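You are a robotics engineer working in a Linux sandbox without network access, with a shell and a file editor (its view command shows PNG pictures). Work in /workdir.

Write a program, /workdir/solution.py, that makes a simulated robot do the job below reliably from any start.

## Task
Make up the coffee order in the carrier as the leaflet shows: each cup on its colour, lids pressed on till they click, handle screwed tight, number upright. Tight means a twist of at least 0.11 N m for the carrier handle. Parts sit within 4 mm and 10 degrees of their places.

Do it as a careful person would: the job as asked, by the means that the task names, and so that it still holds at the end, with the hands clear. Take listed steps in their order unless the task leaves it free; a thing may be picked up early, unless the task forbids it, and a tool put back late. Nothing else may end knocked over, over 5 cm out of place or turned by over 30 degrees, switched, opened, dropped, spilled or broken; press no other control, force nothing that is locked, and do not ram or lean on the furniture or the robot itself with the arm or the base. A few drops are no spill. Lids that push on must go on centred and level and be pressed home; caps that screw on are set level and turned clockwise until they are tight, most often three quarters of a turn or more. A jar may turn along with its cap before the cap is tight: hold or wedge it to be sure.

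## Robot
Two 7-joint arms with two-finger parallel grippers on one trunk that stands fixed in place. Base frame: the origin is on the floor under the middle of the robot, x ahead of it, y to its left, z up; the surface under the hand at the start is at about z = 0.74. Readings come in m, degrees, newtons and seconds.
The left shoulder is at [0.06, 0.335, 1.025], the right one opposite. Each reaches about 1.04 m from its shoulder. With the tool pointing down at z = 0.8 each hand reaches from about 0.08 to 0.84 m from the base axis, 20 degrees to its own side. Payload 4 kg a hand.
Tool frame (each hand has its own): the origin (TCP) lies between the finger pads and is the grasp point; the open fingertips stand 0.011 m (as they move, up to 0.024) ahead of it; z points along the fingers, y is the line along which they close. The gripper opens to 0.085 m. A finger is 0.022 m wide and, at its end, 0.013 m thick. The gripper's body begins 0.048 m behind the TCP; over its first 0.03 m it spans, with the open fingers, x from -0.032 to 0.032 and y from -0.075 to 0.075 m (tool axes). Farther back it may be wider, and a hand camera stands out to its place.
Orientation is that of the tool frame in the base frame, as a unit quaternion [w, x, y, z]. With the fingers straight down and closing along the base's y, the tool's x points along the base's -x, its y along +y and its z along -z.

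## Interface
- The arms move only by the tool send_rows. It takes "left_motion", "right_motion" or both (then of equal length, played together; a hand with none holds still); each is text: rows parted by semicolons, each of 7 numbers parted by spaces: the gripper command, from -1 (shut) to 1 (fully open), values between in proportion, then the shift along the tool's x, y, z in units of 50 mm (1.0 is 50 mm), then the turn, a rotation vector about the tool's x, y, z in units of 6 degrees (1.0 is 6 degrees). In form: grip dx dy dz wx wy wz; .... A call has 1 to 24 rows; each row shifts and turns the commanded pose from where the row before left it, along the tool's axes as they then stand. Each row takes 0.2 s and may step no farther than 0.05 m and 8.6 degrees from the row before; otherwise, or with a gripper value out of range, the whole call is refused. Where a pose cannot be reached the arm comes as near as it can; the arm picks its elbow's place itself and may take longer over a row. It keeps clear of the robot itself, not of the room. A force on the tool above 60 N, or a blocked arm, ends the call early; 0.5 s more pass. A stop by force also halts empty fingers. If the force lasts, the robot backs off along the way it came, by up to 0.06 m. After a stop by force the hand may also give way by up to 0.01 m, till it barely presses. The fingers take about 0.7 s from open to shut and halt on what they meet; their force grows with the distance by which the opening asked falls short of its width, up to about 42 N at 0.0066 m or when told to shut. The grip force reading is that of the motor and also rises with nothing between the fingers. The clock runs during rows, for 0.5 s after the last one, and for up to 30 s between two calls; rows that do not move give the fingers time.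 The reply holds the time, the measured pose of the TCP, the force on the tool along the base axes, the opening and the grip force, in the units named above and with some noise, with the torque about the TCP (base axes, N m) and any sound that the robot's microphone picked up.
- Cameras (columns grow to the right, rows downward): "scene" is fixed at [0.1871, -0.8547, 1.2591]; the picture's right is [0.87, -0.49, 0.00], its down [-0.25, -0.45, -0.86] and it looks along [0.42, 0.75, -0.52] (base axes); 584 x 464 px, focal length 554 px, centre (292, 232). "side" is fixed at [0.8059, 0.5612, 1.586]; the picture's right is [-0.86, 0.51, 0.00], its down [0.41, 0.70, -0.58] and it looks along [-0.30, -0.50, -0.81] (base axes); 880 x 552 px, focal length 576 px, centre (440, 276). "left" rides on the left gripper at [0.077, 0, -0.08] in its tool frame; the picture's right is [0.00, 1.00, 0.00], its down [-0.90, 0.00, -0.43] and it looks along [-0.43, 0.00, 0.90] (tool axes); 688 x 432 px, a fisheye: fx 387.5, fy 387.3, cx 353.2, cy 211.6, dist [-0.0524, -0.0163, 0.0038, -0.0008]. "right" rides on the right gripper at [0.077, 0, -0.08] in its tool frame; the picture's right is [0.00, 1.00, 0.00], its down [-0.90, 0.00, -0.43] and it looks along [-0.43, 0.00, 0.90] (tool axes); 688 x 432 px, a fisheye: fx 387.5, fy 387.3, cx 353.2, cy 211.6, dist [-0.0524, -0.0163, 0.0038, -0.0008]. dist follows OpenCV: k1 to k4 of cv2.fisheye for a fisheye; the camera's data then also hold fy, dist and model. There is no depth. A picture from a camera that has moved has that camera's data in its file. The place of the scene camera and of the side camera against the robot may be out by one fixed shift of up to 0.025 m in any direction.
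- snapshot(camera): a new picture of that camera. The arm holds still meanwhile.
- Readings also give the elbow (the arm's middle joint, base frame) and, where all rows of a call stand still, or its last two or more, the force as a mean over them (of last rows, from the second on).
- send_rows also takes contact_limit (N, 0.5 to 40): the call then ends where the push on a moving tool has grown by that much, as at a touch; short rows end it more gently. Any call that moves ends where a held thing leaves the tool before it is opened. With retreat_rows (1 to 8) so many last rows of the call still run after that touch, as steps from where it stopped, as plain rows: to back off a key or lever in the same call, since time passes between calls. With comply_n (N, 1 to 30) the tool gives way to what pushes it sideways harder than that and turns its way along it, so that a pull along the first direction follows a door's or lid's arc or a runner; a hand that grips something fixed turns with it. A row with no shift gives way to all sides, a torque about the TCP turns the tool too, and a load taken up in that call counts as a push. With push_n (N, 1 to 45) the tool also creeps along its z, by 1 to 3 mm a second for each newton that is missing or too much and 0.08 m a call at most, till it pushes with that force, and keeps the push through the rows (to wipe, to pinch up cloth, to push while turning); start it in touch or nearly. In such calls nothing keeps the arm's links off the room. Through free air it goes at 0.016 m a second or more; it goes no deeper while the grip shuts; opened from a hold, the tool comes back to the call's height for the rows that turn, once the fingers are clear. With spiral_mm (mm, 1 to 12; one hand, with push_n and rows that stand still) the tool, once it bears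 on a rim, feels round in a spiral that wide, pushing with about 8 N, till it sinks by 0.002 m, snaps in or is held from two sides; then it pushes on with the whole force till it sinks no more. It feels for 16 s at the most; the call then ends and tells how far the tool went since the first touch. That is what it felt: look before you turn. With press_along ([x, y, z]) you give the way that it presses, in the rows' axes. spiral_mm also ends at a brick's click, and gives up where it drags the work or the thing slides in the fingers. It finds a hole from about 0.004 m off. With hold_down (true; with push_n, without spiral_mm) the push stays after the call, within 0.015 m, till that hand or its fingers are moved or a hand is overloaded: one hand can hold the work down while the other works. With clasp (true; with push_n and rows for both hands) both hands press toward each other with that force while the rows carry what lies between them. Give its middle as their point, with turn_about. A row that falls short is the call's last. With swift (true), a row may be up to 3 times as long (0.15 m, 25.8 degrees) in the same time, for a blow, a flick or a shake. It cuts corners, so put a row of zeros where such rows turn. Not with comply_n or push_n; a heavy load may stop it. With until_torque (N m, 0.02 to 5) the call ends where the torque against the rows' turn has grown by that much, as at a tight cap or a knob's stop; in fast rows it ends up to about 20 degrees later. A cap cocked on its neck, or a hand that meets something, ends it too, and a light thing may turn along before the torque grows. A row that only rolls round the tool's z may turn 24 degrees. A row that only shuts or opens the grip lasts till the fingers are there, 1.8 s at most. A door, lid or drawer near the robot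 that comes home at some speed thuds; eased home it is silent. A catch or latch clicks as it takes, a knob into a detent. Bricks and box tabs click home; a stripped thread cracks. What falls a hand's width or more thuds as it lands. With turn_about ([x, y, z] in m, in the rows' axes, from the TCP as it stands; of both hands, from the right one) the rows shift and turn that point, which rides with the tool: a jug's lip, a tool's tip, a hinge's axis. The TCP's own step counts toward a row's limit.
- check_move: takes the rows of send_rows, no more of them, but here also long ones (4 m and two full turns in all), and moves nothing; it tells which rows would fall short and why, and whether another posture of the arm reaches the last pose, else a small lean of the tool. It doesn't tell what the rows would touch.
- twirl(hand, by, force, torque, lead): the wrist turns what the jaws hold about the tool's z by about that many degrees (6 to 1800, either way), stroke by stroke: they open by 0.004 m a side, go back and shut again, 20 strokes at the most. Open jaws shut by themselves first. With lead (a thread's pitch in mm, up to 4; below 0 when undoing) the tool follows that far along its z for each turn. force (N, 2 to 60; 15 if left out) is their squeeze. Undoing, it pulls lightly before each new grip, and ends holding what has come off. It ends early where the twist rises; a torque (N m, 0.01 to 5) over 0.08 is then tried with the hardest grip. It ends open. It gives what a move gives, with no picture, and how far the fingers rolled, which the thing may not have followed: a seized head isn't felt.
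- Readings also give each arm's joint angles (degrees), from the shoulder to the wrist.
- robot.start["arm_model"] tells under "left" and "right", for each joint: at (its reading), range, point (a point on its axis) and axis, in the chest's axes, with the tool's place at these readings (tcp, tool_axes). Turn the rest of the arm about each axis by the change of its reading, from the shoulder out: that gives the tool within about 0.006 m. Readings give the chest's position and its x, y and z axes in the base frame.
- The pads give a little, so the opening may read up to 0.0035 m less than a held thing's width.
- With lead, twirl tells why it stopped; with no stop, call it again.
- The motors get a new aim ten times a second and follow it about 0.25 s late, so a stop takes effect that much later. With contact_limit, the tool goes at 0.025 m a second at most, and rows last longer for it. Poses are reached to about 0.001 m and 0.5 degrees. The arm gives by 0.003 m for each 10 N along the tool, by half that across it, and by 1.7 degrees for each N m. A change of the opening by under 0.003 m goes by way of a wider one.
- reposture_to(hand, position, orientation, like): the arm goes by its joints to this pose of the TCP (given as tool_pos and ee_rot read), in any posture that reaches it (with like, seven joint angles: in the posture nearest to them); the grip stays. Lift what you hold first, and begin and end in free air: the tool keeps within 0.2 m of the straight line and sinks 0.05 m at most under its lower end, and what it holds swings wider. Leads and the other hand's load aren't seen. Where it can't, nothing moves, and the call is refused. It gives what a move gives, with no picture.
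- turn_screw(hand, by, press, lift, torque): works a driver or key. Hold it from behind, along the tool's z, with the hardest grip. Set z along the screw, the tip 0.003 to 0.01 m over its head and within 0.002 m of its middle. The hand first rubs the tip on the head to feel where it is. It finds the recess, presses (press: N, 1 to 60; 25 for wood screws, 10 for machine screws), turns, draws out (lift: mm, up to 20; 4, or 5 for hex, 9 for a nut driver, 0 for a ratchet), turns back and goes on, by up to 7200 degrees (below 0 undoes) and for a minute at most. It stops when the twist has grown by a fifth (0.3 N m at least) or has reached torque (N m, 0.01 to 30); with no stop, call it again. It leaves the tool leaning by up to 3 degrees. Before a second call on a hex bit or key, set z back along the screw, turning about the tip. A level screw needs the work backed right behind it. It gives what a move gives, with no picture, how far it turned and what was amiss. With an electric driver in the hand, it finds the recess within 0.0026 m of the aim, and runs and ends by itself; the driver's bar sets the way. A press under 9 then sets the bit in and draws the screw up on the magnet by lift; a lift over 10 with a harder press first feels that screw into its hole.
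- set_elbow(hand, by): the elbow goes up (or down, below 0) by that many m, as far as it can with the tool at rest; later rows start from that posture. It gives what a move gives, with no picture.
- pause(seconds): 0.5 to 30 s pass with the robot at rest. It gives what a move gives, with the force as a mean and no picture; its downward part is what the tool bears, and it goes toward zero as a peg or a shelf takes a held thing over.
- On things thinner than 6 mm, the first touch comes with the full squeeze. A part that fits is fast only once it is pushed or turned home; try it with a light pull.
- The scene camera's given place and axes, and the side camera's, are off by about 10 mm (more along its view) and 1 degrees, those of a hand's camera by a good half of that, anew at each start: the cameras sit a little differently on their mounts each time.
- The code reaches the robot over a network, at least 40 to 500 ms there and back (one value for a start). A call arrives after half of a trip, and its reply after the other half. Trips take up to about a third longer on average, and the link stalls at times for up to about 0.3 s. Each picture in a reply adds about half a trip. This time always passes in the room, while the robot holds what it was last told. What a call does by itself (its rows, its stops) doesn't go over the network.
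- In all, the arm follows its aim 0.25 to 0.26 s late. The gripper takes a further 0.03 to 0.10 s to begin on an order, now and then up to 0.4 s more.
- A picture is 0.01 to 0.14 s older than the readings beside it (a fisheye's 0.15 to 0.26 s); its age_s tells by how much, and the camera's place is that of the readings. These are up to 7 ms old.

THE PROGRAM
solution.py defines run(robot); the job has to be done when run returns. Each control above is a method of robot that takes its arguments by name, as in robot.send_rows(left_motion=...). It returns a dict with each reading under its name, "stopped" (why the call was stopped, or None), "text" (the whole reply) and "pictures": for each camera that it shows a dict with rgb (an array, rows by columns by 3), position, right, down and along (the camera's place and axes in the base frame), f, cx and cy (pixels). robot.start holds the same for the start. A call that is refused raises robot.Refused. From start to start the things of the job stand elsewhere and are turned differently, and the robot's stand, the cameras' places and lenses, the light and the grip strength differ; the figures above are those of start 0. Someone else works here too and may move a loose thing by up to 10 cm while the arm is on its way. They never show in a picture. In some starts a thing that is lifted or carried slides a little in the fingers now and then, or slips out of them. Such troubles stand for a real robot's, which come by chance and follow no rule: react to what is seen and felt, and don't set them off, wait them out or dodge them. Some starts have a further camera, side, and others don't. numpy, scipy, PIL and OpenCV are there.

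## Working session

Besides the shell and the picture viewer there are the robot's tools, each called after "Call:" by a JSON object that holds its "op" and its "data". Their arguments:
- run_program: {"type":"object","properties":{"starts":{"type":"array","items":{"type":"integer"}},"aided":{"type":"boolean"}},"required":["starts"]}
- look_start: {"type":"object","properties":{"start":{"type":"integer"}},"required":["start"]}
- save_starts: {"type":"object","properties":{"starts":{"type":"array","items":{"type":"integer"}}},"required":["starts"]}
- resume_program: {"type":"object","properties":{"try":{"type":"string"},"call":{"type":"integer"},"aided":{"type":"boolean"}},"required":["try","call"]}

Start 0 reads:
clock: 0.0
left_tool_pos: [0.4394, 0.1359, 1.0427]
left_ee_rot: [0.0, 0.0, 1.0, 0.0]
left_contact_force: [-0.1, -0.1, 0.2]
left_moment: [-0.04, -0.02, -0.02]
left_gripper_width: 0.0853
left_grip_force: 0.0
left_joint angles: [4.7, 19.6, -31.4, 86.3, 10.4, 76.9, 143.1]
left_elbow: [0.1999, 0.3219, 1.4222]
right_tool_pos: [0.4964, -0.2212, 1.0029]
right_ee_rot: [0.0, 0.0, 1.0, 0.0]
right_contact_force: [-0.2, -0.6, 0.3]
right_moment: [0.01, 0.03, 0.02]
right_gripper_width: 0.0854
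right_grip_force: 0.1
right_joint angles: [-21.3, 32.1, -57.3, 86.7, 27.4, 76.2, 141.4]
right_elbow: [0.2608, -0.4181, 1.3823]
chest position: [-0.0001, -0.0, 1.0247]
chest axes: [[1.0, 0.0004, 0.0], [-0.0004, 1.0, 0.0], [0.0, 0.0, 1.0]]
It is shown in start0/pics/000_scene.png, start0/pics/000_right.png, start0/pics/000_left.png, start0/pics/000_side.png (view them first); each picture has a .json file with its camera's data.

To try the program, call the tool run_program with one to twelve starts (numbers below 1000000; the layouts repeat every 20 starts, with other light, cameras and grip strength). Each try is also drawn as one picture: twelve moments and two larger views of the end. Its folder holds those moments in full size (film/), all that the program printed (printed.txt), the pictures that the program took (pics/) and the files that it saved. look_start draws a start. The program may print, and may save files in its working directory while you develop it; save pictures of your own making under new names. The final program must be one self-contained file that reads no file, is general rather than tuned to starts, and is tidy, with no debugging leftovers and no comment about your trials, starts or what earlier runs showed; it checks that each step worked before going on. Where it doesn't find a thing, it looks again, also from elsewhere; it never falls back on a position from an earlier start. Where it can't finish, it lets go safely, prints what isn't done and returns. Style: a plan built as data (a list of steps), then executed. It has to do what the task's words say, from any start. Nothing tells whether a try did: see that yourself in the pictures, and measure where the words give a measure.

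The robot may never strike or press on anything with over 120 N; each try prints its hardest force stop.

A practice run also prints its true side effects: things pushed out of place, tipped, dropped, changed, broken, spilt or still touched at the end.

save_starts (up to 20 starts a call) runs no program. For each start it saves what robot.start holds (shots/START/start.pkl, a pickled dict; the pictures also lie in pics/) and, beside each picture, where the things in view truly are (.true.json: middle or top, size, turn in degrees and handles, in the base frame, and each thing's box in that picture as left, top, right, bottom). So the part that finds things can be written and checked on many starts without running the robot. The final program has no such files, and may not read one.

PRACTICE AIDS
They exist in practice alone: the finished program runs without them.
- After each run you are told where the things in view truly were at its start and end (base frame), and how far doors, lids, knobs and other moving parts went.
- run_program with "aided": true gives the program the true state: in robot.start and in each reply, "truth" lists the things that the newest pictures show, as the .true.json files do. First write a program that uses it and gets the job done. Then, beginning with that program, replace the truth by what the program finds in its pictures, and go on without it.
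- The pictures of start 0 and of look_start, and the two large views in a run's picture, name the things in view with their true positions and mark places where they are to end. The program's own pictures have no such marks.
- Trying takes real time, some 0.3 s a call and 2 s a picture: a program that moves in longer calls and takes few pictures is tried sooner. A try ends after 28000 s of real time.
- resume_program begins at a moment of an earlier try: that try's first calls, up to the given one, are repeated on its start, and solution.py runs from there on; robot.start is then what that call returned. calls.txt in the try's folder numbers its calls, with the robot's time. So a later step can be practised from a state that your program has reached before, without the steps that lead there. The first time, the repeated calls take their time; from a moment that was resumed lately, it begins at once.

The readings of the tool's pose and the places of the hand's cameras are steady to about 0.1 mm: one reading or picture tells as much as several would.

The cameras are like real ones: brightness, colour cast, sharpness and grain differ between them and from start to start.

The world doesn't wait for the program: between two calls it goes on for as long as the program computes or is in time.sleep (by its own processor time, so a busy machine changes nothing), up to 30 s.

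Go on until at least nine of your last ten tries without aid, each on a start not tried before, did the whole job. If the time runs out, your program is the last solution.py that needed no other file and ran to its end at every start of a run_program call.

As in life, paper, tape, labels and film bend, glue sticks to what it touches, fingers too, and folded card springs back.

```bash
cd /workdir; ls -laR . | head -50; for f in start0/pics/*.json; do echo $f; cat $f; echo; done; nproc; free -g; python3 -V; python3 -c "import cv2, scipy, numpy; print(cv2.__version__, scipy.__version__, numpy.__version__)"
```

```text
.:
total 16
drwxr-xr-x  4 agent agent 4096 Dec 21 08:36 .
drwxr-xr-x 22 root  root  4096 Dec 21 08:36 ..
drwxr-xr-x  2 agent agent 4096 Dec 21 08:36 pics
drwxr-xr-x  3 agent agent 4096 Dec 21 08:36 start0

./pics:
total 8
drwxr-xr-x 2 agent agent 4096 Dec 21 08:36 .
drwxr-xr-x 4 agent agent 4096 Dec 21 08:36 ..

./start0:
total 12
drwxr-xr-x 3 agent agent 4096 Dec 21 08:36 .
drwxr-xr-x 4 agent agent 4096 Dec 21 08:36 ..
drwxr-xr-x 2 agent agent 4096 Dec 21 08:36 pics

./start0/pics:
total 1856
drwxr-xr-x 2 agent agent   4096 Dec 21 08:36 .
drwxr-xr-x 3 agent agent   4096 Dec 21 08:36 ..
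-rw-r--r-- 1 agent agent    274 Jan  1  1970 000_left.json
-rw-r--r-- 1 agent agent 393620 Jan  1  1970 000_left.png
-rw-r--r-- 1 agent agent    275 Jan  1  1970 000_right.json
-rw-r--r-- 1 agent agent 383054 Jan  1  1970 000_right.png
-rw-r--r-- 1 agent agent    199 Jan  1  1970 000_scene.json
-rw-r--r-- 1 agent agent 397929 Jan  1  1970 000_scene.png
-rw-r--r-- 1 agent agent    197 Jan  1  1970 000_side.json
-rw-r--r-- 1 agent agent 690116 Jan  1  1970 000_side.png
start0/pics/000_left.json
{"position": [0.3628, 0.1356, 1.1223], "right": [-0.0016, 1.0, -0.0004], "down": [0.9032, 0.0016, 0.4293], "along": [0.4293, 0.0004, -0.9032], "f": 387.5, "cx": 353.2, "cy": 211.6, "fy": 387.3, "dist": [-0.0524, -0.0163, 0.0038, -0.0008], "model": "fisheye", "age_s": 0.241}
start0/pics/000_right.json
{"position": [0.4189, -0.2222, 1.0827], "right": [-0.0019, 1.0, -0.0004], "down": [0.9031, 0.0018, 0.4295], "along": [0.4295, 0.0004, -0.9031], "f": 387.5, "cx": 353.2, "cy": 211.6, "fy": 387.3, "dist": [-0.0524, -0.0163, 0.0038, -0.0008], "model": "fisheye", "age_s": 0.205}
start0/pics/000_scene.json
{"position": [0.1871, -0.8547, 1.2591], "right": [0.8702, -0.4928, 0.0], "down": [-0.2539, -0.4483, -0.8571], "along": [0.4223, 0.7458, -0.5152], "f": 554.4, "cx": 292.0, "cy": 232.0, "age_s": 0.094}
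start0/pics/000_side.json
{"position": [0.8059, 0.5612, 1.586], "right": [-0.8615, 0.5078, 0.0], "down": [0.4123, 0.6994, -0.5838], "along": [-0.2964, -0.5029, -0.8119], "f": 575.8, "cx": 440.0, "cy": 276.0, "age_s": 0.078}
2
               total        used        free      shared  buff/cache   available
Mem:               3           0           3           0           0           3
Swap:              0           0           0
Python 3.13.15
4.12.0 1.16.1 2.3.5
```

View /workdir/start0/pics/000_scene.png

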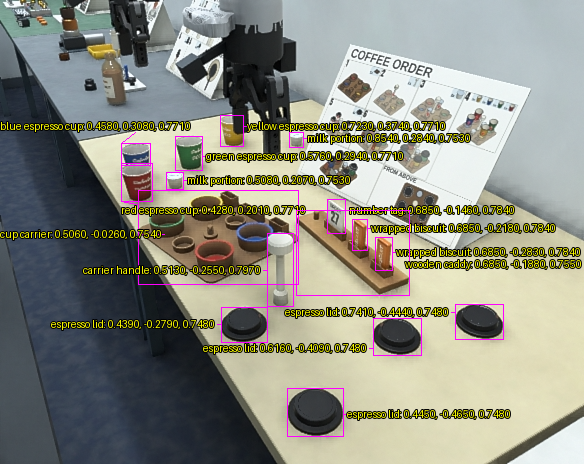

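View /workdir/start0/pics/000_side.png

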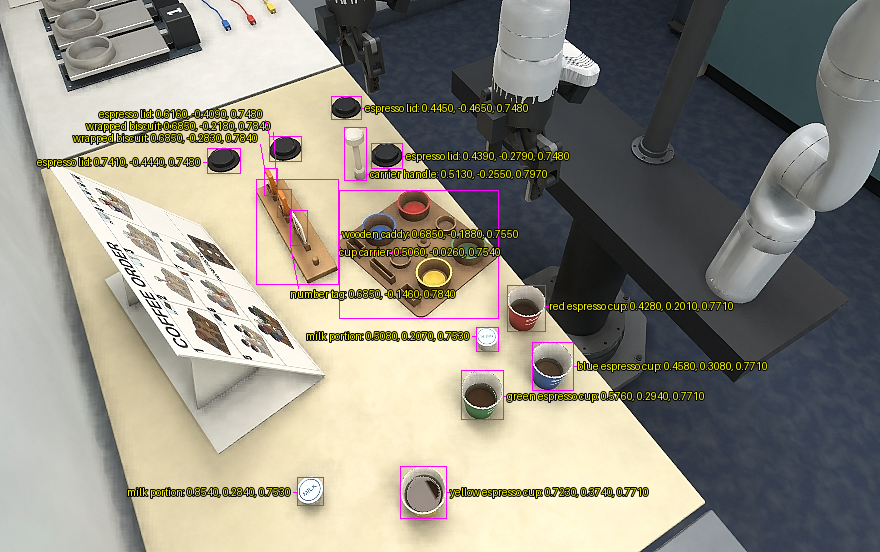

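View /workdir/start0/pics/000_left.png

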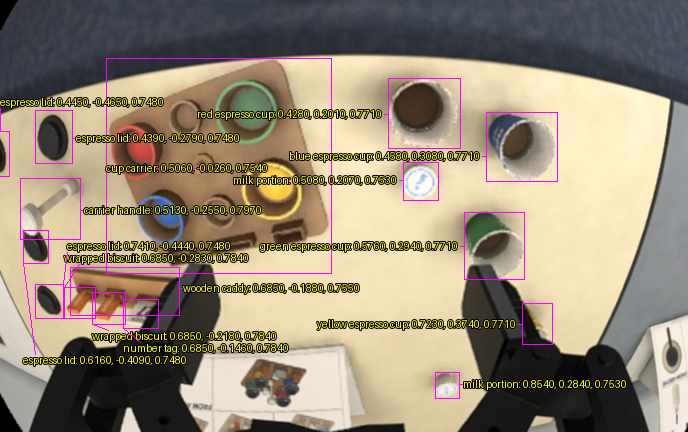

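View /workdir/start0/pics/000_right.png

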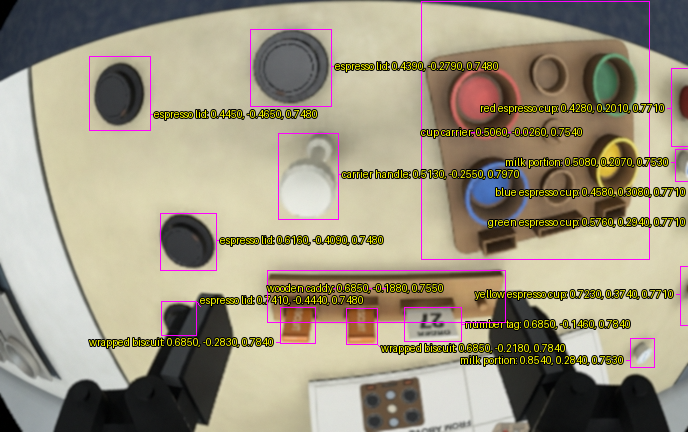

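Call:
{"op": "save_starts", "data": {"starts": [0,1,2,3,4,5,6,7,8,9,10,11,12,13,14,15,16,17,18,19]}}

```text
shots/0: start.pkl, pics/000_scene.true.json, pics/000_right.true.json, pics/000_left.true.json, pics/000_side.true.json
shots/1: start.pkl, pics/000_scene.true.json, pics/000_right.true.json, pics/000_left.true.json, pics/000_side.true.json
shots/2: start.pkl, pics/000_scene.true.json, pics/000_right.true.json, pics/000_left.true.json, pics/000_side.true.json
shots/3: start.pkl, pics/000_scene.true.json, pics/000_right.true.json, pics/000_left.true.json, pics/000_side.true.json
shots/4: start.pkl, pics/000_scene.true.json, pics/000_right.true.json, pics/000_left.true.json, pics/000_side.true.json
shots/5: start.pkl, pics/000_scene.true.json, pics/000_right.true.json, pics/000_left.true.json, pics/000_side.true.json
shots/6: start.pkl, pics/000_scene.true.json, pics/000_right.true.json, pics/000_left.true.json, pics/000_side.true.json
shots/7: start.pkl, pics/000_scene.true.json, pics/000_right.true.json, pics/000_left.true.json, pics/000_side.true.json
shots/8: start.pkl, pics/000_scene.true.json, pics/000_right.true.json, pics/000_left.true.json, pics/000_side.true.json
shots/9: start.pkl, pics/000_scene.true.json, pics/000_right.true.json, pics/000_left.true.json, pics/000_side.true.json
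shots/10: start.pkl, pics/000_scene.true.json, pics/000_right.true.json, pics/000_left.true.json, pics/000_side.true.json
shots/11: start.pkl, pics/000_scene.true.json, pics/000_right.true.json, pics/000_left.true.json, pics/000_side.true.json
shots/12: start.pkl, pics/000_scene.true.json, pics/000_right.true.json, pics/000_left.true.json, pics/000_side.true.json
shots/13: start.pkl, pics/000_scene.true.json, pics/000_right.true.json, pics/000_left.true.json, pics/000_side.true.json
shots/14: start.pkl, pics/000_scene.true.json, pics/000_right.true.json, pics/000_left.true.json, pics/000_side.true.json
shots/15: start.pkl, pics/000_scene.true.json, pics/000_right.true.json, pics/000_left.true.json, pics/000_side.true.json
shots/16: start.pkl, pics/000_scene.true.json, pics/000_right.true.json, pics/000_left.true.json, pics/000_side.true.json
shots/17: start.pkl, pics/000_scene.true.json, pics/000_right.true.json, pics/000_left.true.json, pics/000_side.true.json
shots/18: start.pkl, pics/000_scene.true.json, pics/000_right.true.json, pics/000_left.true.json, pics/000_side.true.json
shots/19: start.pkl, pics/000_scene.true.json, pics/000_right.true.json, pics/000_left.true.json, pics/000_side.true.json
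```

```bash
cd /workdir; ls -R shots/0; python3 - <<'E'
import pickle, json
s=pickle.load(open('shots/0/start.pkl','rb'))
for k,v in s.items():
    if k=='pictures':
        for c,p in v.items():
            print(c,{a:(b if a!='rgb' else (b.shape,b.dtype)) for a,b in p.items()})
    else: print(repr(k),repr(v))
d=json.load(open('shots/0/pics/000_scene.true.json'))
print(type(d))
for t in (d if isinstance(d,list) else d.items()): print(t)
E
```

```text
shots/0:
pics
start.pkl

shots/0/pics:
000_left.json
000_left.png
000_left.true.json
000_right.json
000_right.png
000_right.true.json
000_scene.json
000_scene.png
000_scene.true.json
000_side.json
000_side.png
000_side.true.json
'stopped' None
'text' 'clock: 0.0\nleft_tool_pos: [0.4394, 0.1359, 1.0427]\nleft_ee_rot: [0.0, 0.0, 1.0, 0.0]\nleft_contact_force: [-0.1, -0.1, 0.2]\nleft_moment: [-0.04, -0.02, -0.02]\nleft_gripper_width: 0.0853\nleft_grip_force: 0.0\nleft_joint angles: [4.7, 19.6, -31.4, 86.3, 10.4, 76.9, 143.1]\nleft_elbow: [0.1999, 0.3219, 1.4222]\nright_tool_pos: [0.4964, -0.2212, 1.0029]\nright_ee_rot: [0.0, 0.0, 1.0, 0.0]\nright_contact_force: [-0.2, -0.6, 0.3]\nright_moment: [0.01, 0.03, 0.02]\nright_gripper_width: 0.0854\nright_grip_force: 0.1\nright_joint angles: [-21.3, 32.1, -57.3, 86.7, 27.4, 76.2, 141.4]\nright_elbow: [0.2608, -0.4181, 1.3823]\nchest position: [-0.0001, -0.0, 1.0247]\nchest axes: [[1.0, 0.0004, 0.0], [-0.0004, 1.0, 0.0], [0.0, 0.0, 1.0]]'
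'clock' 0.0
'left_tool_pos' [0.4394, 0.1359, 1.0427]
'left_ee_rot' [0.0, 0.0, 1.0, 0.0]
'left_contact_force' [-0.1, -0.1, 0.2]
'left_moment' [-0.04, -0.02, -0.02]
'left_gripper_width' 0.0853
'left_grip_force' 0.0
'left_joint angles' [4.7, 19.6, -31.4, 86.3, 10.4, 76.9, 143.1]
'left_elbow' [0.1999, 0.3219, 1.4222]
'right_tool_pos' [0.4964, -0.2212, 1.0029]
'right_ee_rot' [0.0, 0.0, 1.0, 0.0]
'right_contact_force' [-0.2, -0.6, 0.3]
'right_moment' [0.01, 0.03, 0.02]
'right_gripper_width' 0.0854
'right_grip_force' 0.1
'right_joint angles' [-21.3, 32.1, -57.3, 86.7, 27.4, 76.2, 141.4]
'right_elbow' [0.2608, -0.4181, 1.3823]
'chest position' [-0.0001, -0.0, 1.0247]
'chest axes' [[1.0, 0.0004, 0.0], [-0.0004, 1.0, 0.0], [0.0, 0.0, 1.0]]
scene {'position': array([ 0.1871, -0.8547,  1.2591]), 'right': array([ 0.8702, -0.4928,  0.    ]), 'down': array([-0.2539, -0.4483, -0.8571]), 'along': array([ 0.4223,  0.7458, -0.5152]), 'f': 554.4, 'cx': 292.0, 'cy': 232.0, 'age_s': 0.094, 'rgb': ((464, 584, 3), dtype('uint8'))}
right {'position': array([ 0.4189, -0.2222,  1.0827]), 'right': array([-1.9e-03,  1.0e+00, -4.0e-04]), 'down': array([0.9031, 0.0018, 0.4295]), 'along': array([ 4.295e-01,  4.000e-04, -9.031e-01]), 'f': 387.5, 'cx': 353.2, 'cy': 211.6, 'fy': 387.3, 'dist': array([-0.0524, -0.0163,  0.0038, -0.0008]), 'model': 'fisheye', 'age_s': 0.205, 'rgb': ((432, 688, 3), dtype('uint8'))}
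left {'position': array([0.3628, 0.1356, 1.1223]), 'right': array([-1.6e-03,  1.0e+00, -4.0e-04]), 'down': array([0.9032, 0.0016, 0.4293]), 'along': array([ 4.293e-01,  4.000e-04, -9.032e-01]), 'f': 387.5, 'cx': 353.2, 'cy': 211.6, 'fy': 387.3, 'dist': array([-0.0524, -0.0163,  0.0038, -0.0008]), 'model': 'fisheye', 'age_s': 0.241, 'rgb': ((432, 688, 3), dtype('uint8'))}
side {'position': array([0.8059, 0.5612, 1.586 ]), 'right': array([-0.8615,  0.5078,  0.    ]), 'down': array([ 0.4123,  0.6994, -0.5838]), 'along': array([-0.2964, -0.5029, -0.8119]), 'f': 575.8, 'cx': 440.0, 'cy': 276.0, 'age_s': 0.078, 'rgb': ((552, 880, 3), dtype('uint8'))}
'arm_model' {'left': {'at': [4.66, 19.63, -31.39, 86.34, 10.35, 76.94, 143.06], 'range': [[-175.0, 175.0], [-126.0, 126.0], [-175.0, 175.0], [2.0, 145.0], [-175.0, 175.0], [-117.0, 117.0], [-175.0, 175.0]], 'point': [[0.06, 0.33, -0.1284], [0.0604, 0.3354, 0.0], [0.1314, 0.336, 0.1982], [0.1983, 0.325, 0.3974], [0.357, 0.1979, 0.3514], [0.4394, 0.1358, 0.3275], [0.4393, 0.1357, 0.1601]], 'axis': [[0.0, 0.0, -1.0], [0.0813, 0.9967, 0.0], [0.3348, -0.0273, 0.9419], [0.5584, 0.8109, -0.175], [0.7788, -0.5851, -0.226], [0.6006, 0.7995, 0.0], [0.0, 0.0, -1.0]], 'slides': [False, False, False, False, False, False, False], 'tcp': [0.4393, 0.1357, 0.018], 'tool_axes': [[-1.0, -0.0004, 0.0], [-0.0004, 1.0, 0.0], [0.0, 0.0, -1.0]]}, 'right': {'at': [-21.28, 32.07, -57.32, 86.75, 27.39, 76.23, 141.39], 'range': [[-175.0, 175.0], [-126.0, 126.0], [-175.0, 175.0], [2.0, 145.0], [-175.0, 175.0], [-117.0, 117.0], [-175.0, 175.0]], 'point': [[0.06, -0.33, -0.1284], [0.0581, -0.335, 0.0], [0.1598, -0.3815, 0.1783], [0.2609, -0.4172, 0.3594], [0.416, -0.2859, 0.3126], [0.4963, -0.2216, 0.2874], [0.4962, -0.2214, 0.12]], 'axis': [[0.0, 0.0, 1.0], [0.363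, 0.9318, 0.0], [-0.4947, 0.1927, -0.8474], [-0.4687, 0.762, 0.4469], [-0.7587, -0.6063, 0.2381], [-0.6243, 0.7812, 0.0], [0.0, 0.0, 1.0]], 'slides': [False, False, False, False, False, False, False], 'tcp': [0.4962, -0.2214, -0.0221], 'tool_axes': [[-1.0, -0.0004, 0.0], [-0.0004, 1.0, 0.0], [0.0, 0.0, -1.0]]}}
<class 'dict'>
('time_s', 0.0)
('things', [{'name': 'cup carrier', 'centre': [0.506, -0.026, 0.754], 'size': [0.236, 0.206, 0.029], 'yaw': 103.0, 'tilt': 0, 'foot_top_z': [0.74, 0.769], 'box': [138, 190, 298, 284]}, {'name': 'red espresso cup', 'centre': [0.428, 0.201, 0.771], 'size': [0.06, 0.06, 0.062], 'yaw': -167.0, 'tilt': 0, 'foot_top_z': [0.74, 0.802], 'box': [121, 163, 152, 201]}, {'name': 'green espresso cup', 'centre': [0.576, 0.294, 0.771], 'size': [0.06, 0.06, 0.062], 'yaw': -146.0, 'tilt': 0, 'foot_top_z': [0.74, 0.802], 'box': [175, 136, 202, 170]}, {'name': 'blue espresso cup', 'centre': [0.458, 0.308, 0.771], 'size': [0.06, 0.06, 0.062], 'yaw': -167.0, 'tilt': 0, 'foot_top_z': [0.74, 0.802], 'box': [121, 143, 150, 165]}, {'name': 'yellow espresso cup', 'centre': [0.723, 0.374, 0.771], 'size': [0.06, 0.06, 0.062], 'yaw': -81.0, 'tilt': 0, 'foot_top_z': [0.74, 0.802], 'box': [220, 115, 243, 146]}, {'name': 'milk portion', 'centre': [0.508, 0.207, 0.753], 'size': [0.036, 0.036, 0.026], 'yaw': -25.0, 'tilt': 0, 'foot_top_z': [0.74, 0.766], 'box': [166, 172, 183, 189]}, {'name': 'wrapped biscuit', 'centre': [0.685, -0.218, 0.784], 'size': [0.028, 0.01, 0.06], 'yaw': -90.0, 'tilt': 0, 'foot_top_z': [0.754, 0.814], 'box': [352, 219, 367, 250]}, {'name': 'milk portion', 'centre': [0.854, 0.284, 0.753], 'size': [0.036, 0.036, 0.026], 'yaw': -169.0, 'tilt': 0, 'foot_top_z': [0.74, 0.766], 'box': [289, 132, 303, 147]}, {'name': 'wrapped biscuit', 'centre': [0.685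, -0.283, 0.784], 'size': [0.028, 0.01, 0.06], 'yaw': -90.0, 'tilt': 0, 'foot_top_z': [0.754, 0.814], 'box': [375, 237, 392, 270]}, {'name': 'number tag', 'centre': [0.685, -0.146, 0.784], 'size': [0.05, 0.003, 0.06], 'yaw': -90.0, 'tilt': 0, 'foot_top_z': [0.754, 0.814], 'box': [327, 199, 345, 233]}, {'name': 'espresso lid', 'centre': [0.445, -0.465, 0.748], 'size': [0.067, 0.067, 0.016], 'yaw': 127.0, 'tilt': 0, 'foot_top_z': [0.74, 0.756], 'box': [287, 388, 343, 436]}, {'name': 'espresso lid', 'centre': [0.741, -0.444, 0.748], 'size': [0.067, 0.067, 0.016], 'yaw': 50.0, 'tilt': 0, 'foot_top_z': [0.74, 0.756], 'box': [455, 304, 503, 339]}, {'name': 'espresso lid', 'centre': [0.439, -0.279, 0.748], 'size': [0.067, 0.067, 0.016], 'yaw': 72.0, 'tilt': 0, 'foot_top_z': [0.74, 0.756], 'box': [221, 307, 267, 342]}, {'name': 'espresso lid', 'centre': [0.616, -0.409, 0.748], 'size': [0.067, 0.067, 0.016], 'yaw': -145.0, 'tilt': 0, 'foot_top_z': [0.74, 0.756], 'box': [373, 318, 421, 355]}, {'name': 'carrier handle', 'centre': [0.513, -0.255, 0.797], 'size': [0.038, 0.038, 0.115], 'yaw': 66.0, 'tilt': 0, 'foot_top_z': [0.74, 0.855], 'box': [267, 233, 293, 306]}, {'name': 'wooden caddy', 'centre': [0.685, -0.188, 0.755], 'size': [0.26, 0.06, 0.03], 'yaw': -90.0, 'tilt': 0, 'foot_top_z': [0.74, 0.77], 'box': [296, 210, 409, 295]}])
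```

```bash
cd /workdir; python3 - <<'E'
import pickle, json, numpy as np
for i in range(20):
    s=pickle.load(open(f'shots/{i}/start.pkl','rb'))
    th={}
    import glob
    for f in glob.glob(f'shots/{i}/pics/*.true.json'):
        for t in json.load(open(f))['things']:
            th[(t['name'],tuple(t['centre']))]=t
    print('==',i,list(s['pictures']),[p['rgb'].shape for p in s['pictures'].values()],s['left_tool_pos'],s['right_tool_pos'],s['chest position'],s['left_ee_rot'])
    print('   '+'; '.join(f"{t['name'].replace('espresso ','')} {t['centre'][0]:.2f},{t['centre'][1]:.2f}"+(f" yaw{t['yaw']:.0f} z{t['foot_top_z']} {t['size']}" if t['name'] in('cup carrier','wooden caddy') else (f" yaw{t['yaw']:.0f}" if t['name'] in ('number tag','wrapped biscuit') else '')) for k,t in sorted(th.items())))
E
```

```text
== 0 ['scene', 'right', 'left', 'side'] [(464, 584, 3), (432, 688, 3), (432, 688, 3), (552, 880, 3)] [0.4394, 0.1359, 1.0427] [0.4964, -0.2212, 1.0029] [-0.0001, -0.0, 1.0247] [0.0, 0.0, 1.0, 0.0]
   blue cup 0.46,0.31; carrier handle 0.51,-0.26; cup carrier 0.51,-0.03 yaw103 z[0.74, 0.769] [0.236, 0.206, 0.029]; lid 0.44,-0.28; lid 0.45,-0.47; lid 0.62,-0.41; lid 0.74,-0.44; green cup 0.58,0.29; milk portion 0.51,0.21; milk portion 0.85,0.28; number tag 0.69,-0.15 yaw-90; red cup 0.43,0.20; wooden caddy 0.69,-0.19 yaw-90 z[0.74, 0.77] [0.26, 0.06, 0.03]; wrapped biscuit 0.69,-0.28 yaw-90; wrapped biscuit 0.69,-0.22 yaw-90; yellow cup 0.72,0.37
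== 1 ['scene', 'right', 'left', 'side'] [(464, 584, 3), (432, 688, 3), (432, 688, 3), (552, 880, 3)] [0.4563, 0.055, 0.9801] [0.4685, -0.347, 1.0477] [0.0001, -0.0, 1.0249] [0.0, 0.0, 1.0, 0.0]
   blue cup 0.61,0.25; carrier handle 0.65,-0.24; cup carrier 0.60,-0.07 yaw-90 z[0.74, 0.769] [0.236, 0.206, 0.029]; lid 0.47,-0.25; lid 0.48,-0.36; lid 0.59,-0.32; lid 0.67,-0.43; green cup 0.53,0.10; milk portion 0.73,0.11; milk portion 0.80,0.06; number tag 0.76,-0.28 yaw-90; red cup 0.77,-0.06; wooden caddy 0.76,-0.32 yaw-90 z[0.74, 0.77] [0.26, 0.06, 0.03]; wrapped biscuit 0.76,-0.41 yaw-90; wrapped biscuit 0.76,-0.35 yaw-90; yellow cup 0.82,0.33
== 2 ['scene', 'right', 'left', 'side'] [(464, 584, 3), (432, 688, 3), (432, 688, 3), (552, 880, 3)] [0.4541, 0.0726, 1.0271] [0.5188, -0.4676, 1.0236] [-0.0, 0.0, 1.0246] [0.0, 0.0, 1.0, 0.0]
   blue cup 0.39,0.14; carrier handle 0.60,-0.36; cup carrier 0.58,0.03 yaw-81 z[0.74, 0.769] [0.236, 0.206, 0.029]; lid 0.40,-0.43; lid 0.46,-0.16; lid 0.51,-0.51; lid 0.52,-0.38; green cup 0.58,0.33; milk portion 0.41,0.40; milk portion 0.66,0.22; number tag 0.66,-0.30 yaw-97; red cup 0.38,0.04; wooden caddy 0.65,-0.35 yaw-97 z[0.74, 0.77] [0.26, 0.06, 0.03]; wrapped biscuit 0.64,-0.44 yaw-97; wrapped biscuit 0.65,-0.38 yaw-98; yellow cup 0.44,0.30
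== 3 ['scene', 'right', 'left', 'side'] [(464, 584, 3), (432, 688, 3), (432, 688, 3), (552, 880, 3)] [0.5388, 0.0714, 1.042] [0.4571, -0.4289, 1.0206] [0.0002, -0.0001, 1.0247] [0.0, -0.002, 1.0, -0.001]
   blue cup 0.66,0.13; carrier handle 0.53,-0.37; cup carrier 0.55,-0.12 yaw-90 z[0.74, 0.769] [0.236, 0.206, 0.029]; lid 0.42,-0.30; lid 0.51,-0.45; lid 0.55,-0.57; lid 0.83,-0.42; green cup 0.61,0.32; milk portion 0.51,0.06; milk portion 0.78,0.24; number tag 0.67,-0.34 yaw-91; red cup 0.52,0.31; wooden caddy 0.67,-0.38 yaw-91 z[0.74, 0.77] [0.26, 0.06, 0.03]; wrapped biscuit 0.67,-0.48 yaw-91; wrapped biscuit 0.67,-0.41 yaw-91; yellow cup 0.75,-0.19
== 4 ['scene', 'right', 'left', 'side'] [(464, 584, 3), (432, 688, 3), (432, 688, 3), (552, 880, 3)] [0.5409, 0.3205, 1.0005] [0.5025, -0.2071, 0.9954] [-0.0001, -0.0, 1.0247] [0.0, -0.001, 1.0, 0.0]
   blue cup 0.41,0.33; carrier handle 0.59,0.19; cup carrier 0.37,0.12 yaw-90 z[0.74, 0.769] [0.236, 0.206, 0.029]; lid 0.25,-0.21; lid 0.35,-0.06; lid 0.46,-0.19; lid 0.50,-0.33; green cup 0.59,0.36; milk portion 0.58,0.28; milk portion 0.72,0.34; number tag 0.61,-0.02 yaw-90; red cup 0.31,0.35; wooden caddy 0.61,-0.06 yaw-90 z[0.74, 0.77] [0.26, 0.06, 0.03]; wrapped biscuit 0.61,-0.09 yaw-90; wrapped biscuit 0.61,-0.16 yaw-90; yellow cup 0.33,0.54
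== 5 ['scene', 'right', 'left', 'side'] [(464, 584, 3), (432, 688, 3), (432, 688, 3), (552, 880, 3)] [0.4194, 0.1888, 1.077] [0.4913, -0.232, 1.0355] [0.0001, -0.0002, 1.0247] [0.0, 0.0, 1.0, 0.0]
   blue cup 0.70,0.39; carrier handle 0.73,0.06; cup carrier 0.55,-0.02 yaw-90 z[0.74, 0.769] [0.236, 0.206, 0.029]; lid 0.47,-0.21; lid 0.48,-0.33; lid 0.59,-0.23; lid 0.62,-0.40; green cup 0.58,0.45; milk portion 0.65,0.14; milk portion 0.71,0.23; number tag 0.72,-0.16 yaw-102; red cup 0.56,0.19; wooden caddy 0.71,-0.20 yaw-102 z[0.74, 0.77] [0.26, 0.06, 0.03]; wrapped biscuit 0.69,-0.30 yaw-102; wrapped biscuit 0.71,-0.23 yaw-102; yellow cup 0.59,0.29
== 6 ['scene', 'right', 'left', 'side'] [(464, 584, 3), (432, 688, 3), (432, 688, 3), (552, 880, 3)] [0.509, 0.1903, 1.0179] [0.5183, -0.163, 1.023] [-0.0, -0.0001, 1.0247] [0.0, -0.001, 1.0, 0.0]
   blue cup 0.47,0.41; carrier handle 0.70,-0.11; cup carrier 0.56,0.12 yaw-85 z[0.74, 0.769] [0.236, 0.206, 0.029]; lid 0.38,-0.24; lid 0.39,-0.06; lid 0.49,-0.25; lid 0.77,-0.26; green cup 0.57,0.34; milk portion 0.37,0.13; milk portion 0.67,0.42; number tag 0.62,-0.11 yaw-88; red cup 0.37,0.31; wooden caddy 0.62,-0.15 yaw-88 z[0.74, 0.77] [0.26, 0.06, 0.03]; wrapped biscuit 0.62,-0.18 yaw-88; wrapped biscuit 0.63,-0.25 yaw-88; yellow cup 0.47,0.31
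== 7 ['scene', 'right', 'left', 'side'] [(464, 584, 3), (432, 688, 3), (432, 688, 3), (552, 880, 3)] [0.4521, 0.0841, 1.0804] [0.4478, -0.3081, 1.0774] [-0.0, -0.0001, 1.0248] [0.0, -0.001, 1.0, 0.0]
   blue cup 0.66,0.19; carrier handle 0.45,-0.42; cup carrier 0.47,-0.08 yaw81 z[0.74, 0.769] [0.236, 0.206, 0.029]; lid 0.39,-0.55; lid 0.51,-0.53; lid 0.56,-0.35; lid 0.67,-0.08; green cup 0.41,0.35; milk portion 0.55,0.23; milk portion 0.76,0.25; number tag 0.65,-0.34 yaw-93; red cup 0.40,0.18; wooden caddy 0.65,-0.38 yaw-93 z[0.74, 0.77] [0.26, 0.06, 0.03]; wrapped biscuit 0.65,-0.48 yaw-93; wrapped biscuit 0.65,-0.41 yaw-93; yellow cup 0.67,0.03
== 8 ['scene', 'right', 'left', 'side'] [(464, 584, 3), (432, 688, 3), (432, 688, 3), (552, 880, 3)] [0.5183, 0.1631, 0.991] [0.4098, -0.2084, 1.0794] [0.0002, 0.0, 1.0248] [0.0, 0.0, 1.0, 0.0]
   blue cup 0.39,0.40; carrier handle 0.53,0.21; cup carrier 0.42,0.02 yaw-86 z[0.74, 0.769] [0.236, 0.206, 0.029]; lid 0.34,-0.37; lid 0.38,-0.20; lid 0.45,-0.45; lid 0.55,-0.30; green cup 0.41,0.28; milk portion 0.65,0.25; milk portion 0.75,0.25; number tag 0.61,-0.06 yaw-77; red cup 0.31,0.28; wooden caddy 0.62,-0.10 yaw-77 z[0.74, 0.77] [0.26, 0.06, 0.03]; wrapped biscuit 0.62,-0.13 yaw-77; wrapped biscuit 0.64,-0.19 yaw-77; yellow cup 0.66,0.11
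== 9 ['scene', 'right', 'left', 'side'] [(464, 584, 3), (432, 688, 3), (432, 688, 3), (552, 880, 3)] [0.4825, 0.2498, 1.0131] [0.4375, -0.1413, 1.0446] [-0.0, -0.0001, 1.025] [0.0, -0.001, 1.0, 0.0]
   blue cup 0.43,0.49; carrier handle 0.54,-0.24; cup carrier 0.45,0.08 yaw-90 z[0.74, 0.769] [0.236, 0.206, 0.029]; lid 0.32,-0.10; lid 0.36,-0.29; lid 0.46,-0.13; lid 0.73,-0.25; green cup 0.58,0.37; milk portion 0.40,0.36; milk portion 0.65,0.28; number tag 0.59,-0.12 yaw-92; red cup 0.63,0.12; wooden caddy 0.59,-0.17 yaw-92 z[0.74, 0.77] [0.26, 0.06, 0.03]; wrapped biscuit 0.59,-0.26 yaw-92; wrapped biscuit 0.59,-0.20 yaw-92; yellow cup 0.43,0.27
== 10 ['scene', 'right', 'left', 'side'] [(464, 584, 3), (432, 688, 3), (432, 688, 3), (552, 880, 3)] [0.4535, 0.0759, 1.0535] [0.5142, -0.359, 0.985] [-0.0001, 0.0, 1.0249] [0.0, 0.0, 1.0, 0.0]
   blue cup 0.48,0.26; carrier handle 0.41,-0.32; cup carrier 0.51,-0.11 yaw-87 z[0.74, 0.769] [0.236, 0.206, 0.029]; lid 0.46,-0.43; lid 0.47,-0.56; lid 0.70,-0.17; lid 0.75,-0.42; green cup 0.71,0.05; milk portion 0.39,0.24; milk portion 0.65,0.14; number tag 0.63,-0.33 yaw-91; red cup 0.51,0.11; wooden caddy 0.63,-0.37 yaw-91 z[0.74, 0.77] [0.26, 0.06, 0.03]; wrapped biscuit 0.63,-0.47 yaw-91; wrapped biscuit 0.63,-0.40 yaw-91; yellow cup 0.70,0.24
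== 11 ['scene', 'right', 'left', 'side'] [(464, 584, 3), (432, 688, 3), (432, 688, 3), (552, 880, 3)] [0.5377, 0.0776, 1.0026] [0.4615, -0.4114, 1.0666] [-0.0, -0.0001, 1.0246] [0.0, 0.0, 1.0, 0.0]
   blue cup 0.48,0.41; carrier handle 0.49,-0.33; cup carrier 0.40,-0.01 yaw-90 z[0.74, 0.769] [0.236, 0.206, 0.029]; lid 0.30,-0.38; lid 0.40,-0.19; lid 0.41,-0.32; lid 0.46,-0.48; green cup 0.43,0.20; milk portion 0.56,0.30; milk portion 0.58,0.20; number tag 0.55,-0.25 yaw-98; order leaflet 0.77,-0.06; red cup 0.34,0.17; wrapped biscuit 0.53,-0.38 yaw-98; wrapped biscuit 0.54,-0.32 yaw-98; yellow cup 0.65,0.31
== 12 ['scene', 'right', 'left', 'side'] [(464, 584, 3), (432, 688, 3), (432, 688, 3), (552, 880, 3)] [0.5134, 0.1782, 0.9856] [0.5368, -0.3243, 1.0024] [-0.0001, -0.0001, 1.0247] [0.0, 0.0, 1.0, 0.0]
   blue cup 0.39,0.28; carrier handle 0.71,-0.36; cup carrier 0.45,0.02 yaw-89 z[0.74, 0.769] [0.236, 0.206, 0.029]; lid 0.38,-0.19; lid 0.42,-0.40; lid 0.49,-0.28; lid 0.63,-0.08; green cup 0.44,0.41; milk portion 0.62,0.17; milk portion 0.62,0.26; number tag 0.61,-0.24 yaw-91; red cup 0.42,0.20; wooden caddy 0.61,-0.29 yaw-91 z[0.74, 0.77] [0.26, 0.06, 0.03]; wrapped biscuit 0.61,-0.38 yaw-91; wrapped biscuit 0.61,-0.32 yaw-91; yellow cup 0.71,0.38
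== 13 ['scene', 'right', 'left', 'side'] [(464, 584, 3), (432, 688, 3), (432, 688, 3), (552, 880, 3)] [0.4554, 0.0644, 1.0878] [0.4431, -0.315, 1.0404] [-0.0001, -0.0001, 1.0249] [0.0, 0.0, 1.0, 0.0]
   blue cup 0.46,0.39; carrier handle 0.76,0.04; cup carrier 0.52,-0.08 yaw86 z[0.74, 0.769] [0.236, 0.206, 0.029]; lid 0.41,-0.34; lid 0.51,-0.38; lid 0.56,-0.26; lid 0.78,-0.36; green cup 0.58,0.33; milk portion 0.47,0.27; milk portion 0.70,-0.03; number tag 0.65,-0.32 yaw-94; red cup 0.52,0.15; wooden caddy 0.65,-0.36 yaw-94 z[0.74, 0.77] [0.26, 0.06, 0.03]; wrapped biscuit 0.65,-0.46 yaw-94; wrapped biscuit 0.65,-0.39 yaw-94; yellow cup 0.71,0.17
== 14 ['scene', 'right', 'left', 'side'] [(464, 584, 3), (432, 688, 3), (432, 688, 3), (552, 880, 3)] [0.4576, 0.0454, 0.9844] [0.4935, -0.3867, 1.0315] [-0.0, -0.0001, 1.0249] [0.0, 0.0, 1.0, 0.0]
   blue cup 0.55,0.24; carrier handle 0.66,-0.03; cup carrier 0.46,-0.05 yaw96 z[0.74, 0.769] [0.236, 0.206, 0.029]; lid 0.42,-0.24; lid 0.42,-0.47; lid 0.52,-0.37; lid 0.71,-0.41; green cup 0.63,0.09; milk portion 0.36,0.11; milk portion 0.73,0.24; number tag 0.62,-0.29 yaw-89; red cup 0.41,0.30; wooden caddy 0.62,-0.33 yaw-89 z[0.74, 0.77] [0.26, 0.06, 0.03]; wrapped biscuit 0.62,-0.36 yaw-89; wrapped biscuit 0.62,-0.42 yaw-89; yellow cup 0.45,0.18
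== 15 ['scene', 'right', 'left', 'side'] [(464, 584, 3), (432, 688, 3), (432, 688, 3), (552, 880, 3)] [0.5386, 0.0719, 1.0868] [0.5401, -0.4251, 1.0115] [0.0, 0.0002, 1.0249] [0.0, 0.0, 1.0, 0.0]
   blue cup 0.50,0.38; carrier handle 0.59,-0.32; cup carrier 0.58,-0.08 yaw-90 z[0.74, 0.769] [0.236, 0.206, 0.029]; lid 0.51,-0.32; lid 0.52,-0.41; lid 0.64,-0.48; lid 0.65,-0.26; green cup 0.80,0.10; milk portion 0.69,0.29; milk portion 0.75,-0.13; number tag 0.75,-0.29 yaw-95; red cup 0.66,0.13; wooden caddy 0.75,-0.34 yaw-95 z[0.74, 0.77] [0.26, 0.06, 0.03]; wrapped biscuit 0.74,-0.43 yaw-95; wrapped biscuit 0.74,-0.37 yaw-95; yellow cup 0.79,-0.00
== 16 ['scene', 'right', 'left', 'side'] [(464, 584, 3), (432, 688, 3), (432, 688, 3), (552, 880, 3)] [0.5301, 0.1195, 0.9907] [0.5435, -0.3365, 0.9793] [0.0002, 0.0, 1.0247] [0.0, 0.0, 1.0, 0.0]
   blue cup 0.62,0.15; carrier handle 0.44,-0.23; cup carrier 0.46,-0.03 yaw-93 z[0.74, 0.769] [0.236, 0.206, 0.029]; lid 0.41,-0.43; lid 0.50,-0.27; lid 0.53,-0.43; lid 0.75,-0.35; green cup 0.47,0.19; milk portion 0.61,0.41; milk portion 0.65,0.22; number tag 0.63,-0.21 yaw-82; red cup 0.67,0.03; wooden caddy 0.64,-0.25 yaw-82 z[0.74, 0.77] [0.26, 0.06, 0.03]; wrapped biscuit 0.64,-0.28 yaw-82; wrapped biscuit 0.65,-0.34 yaw-82; yellow cup 0.55,0.31
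== 17 ['scene', 'right', 'left', 'side'] [(464, 584, 3), (432, 688, 3), (432, 688, 3), (552, 880, 3)] [0.4512, 0.0885, 1.0469] [0.5272, -0.4777, 0.9797] [-0.0, -0.0, 1.0247] [0.0, 0.0, 1.0, 0.0]
   blue cup 0.75,0.26; carrier handle 0.76,-0.30; cup carrier 0.54,-0.14 yaw-86 z[0.74, 0.769] [0.236, 0.206, 0.029]; lid 0.46,-0.48; lid 0.56,-0.38; lid 0.58,-0.49; lid 0.82,-0.45; green cup 0.71,-0.13; milk portion 0.60,0.25; milk portion 0.64,0.02; number tag 0.68,-0.33 yaw-90; red cup 0.57,0.15; wooden caddy 0.68,-0.37 yaw-90 z[0.74, 0.77] [0.26, 0.06, 0.03]; wrapped biscuit 0.68,-0.47 yaw-90; wrapped biscuit 0.68,-0.40 yaw-90; yellow cup 0.69,0.17
== 18 ['scene', 'right', 'left', 'side'] [(464, 584, 3), (432, 688, 3), (432, 688, 3), (552, 880, 3)] [0.4324, 0.156, 1.0539] [0.4991, -0.2146, 1.0183] [0.0002, -0.0002, 1.0247] [0.0, 0.0, 1.0, 0.0]
   blue cup 0.42,0.33; carrier handle 0.51,-0.35; cup carrier 0.55,0.06 yaw-89 z[0.74, 0.769] [0.236, 0.206, 0.029]; lid 0.45,-0.24; lid 0.51,-0.43; lid 0.57,-0.34; lid 0.61,-0.16; green cup 0.71,0.23; milk portion 0.69,0.38; milk portion 0.69,0.02; number tag 0.75,-0.14 yaw-85; red cup 0.60,0.30; wooden caddy 0.76,-0.18 yaw-85 z[0.74, 0.77] [0.26, 0.06, 0.03]; wrapped biscuit 0.76,-0.21 yaw-85; wrapped biscuit 0.77,-0.28 yaw-85; yellow cup 0.55,0.46
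== 19 ['scene', 'right', 'left', 'side'] [(464, 584, 3), (432, 688, 3), (432, 688, 3), (552, 880, 3)] [0.4994, 0.214, 1.0375] [0.4888, -0.2377, 0.9895] [0.0001, 0.0, 1.025] [0.0, 0.0, 1.0, 0.0]
   blue cup 0.45,0.43; carrier handle 0.59,-0.01; cup carrier 0.42,0.10 yaw-12 z[0.74, 0.769] [0.236, 0.206, 0.029]; lid 0.38,-0.37; lid 0.45,-0.17; lid 0.46,-0.27; lid 0.73,-0.23; green cup 0.63,0.47; milk portion 0.59,0.37; milk portion 0.63,0.09; number tag 0.58,-0.13 yaw-90; red cup 0.35,0.33; wooden caddy 0.58,-0.17 yaw-90 z[0.74, 0.77] [0.26, 0.06, 0.03]; wrapped biscuit 0.58,-0.27 yaw-90; wrapped biscuit 0.58,-0.20 yaw-90; yellow cup 0.52,0.29
```

```bash
cd /workdir; mkdir -p v; python3 - <<'E'
import cv2, numpy as np
ims=[cv2.resize(cv2.imread(f'shots/{i}/pics/000_scene.png'),(480,380)) for i in range(20)]
cv2.imwrite('v/a.png',np.vstack([np.hstack(ims[j*4:j*4+4]) for j in range(5)]))
im=cv2.imread('shots/0/pics/000_scene.png')
cv2.imwrite('v/b.png',cv2.resize(im[30:260,310:550],None,fx=5,fy=5,interpolation=cv2.INTER_CUBIC))
E
```

```text
(no output)
```

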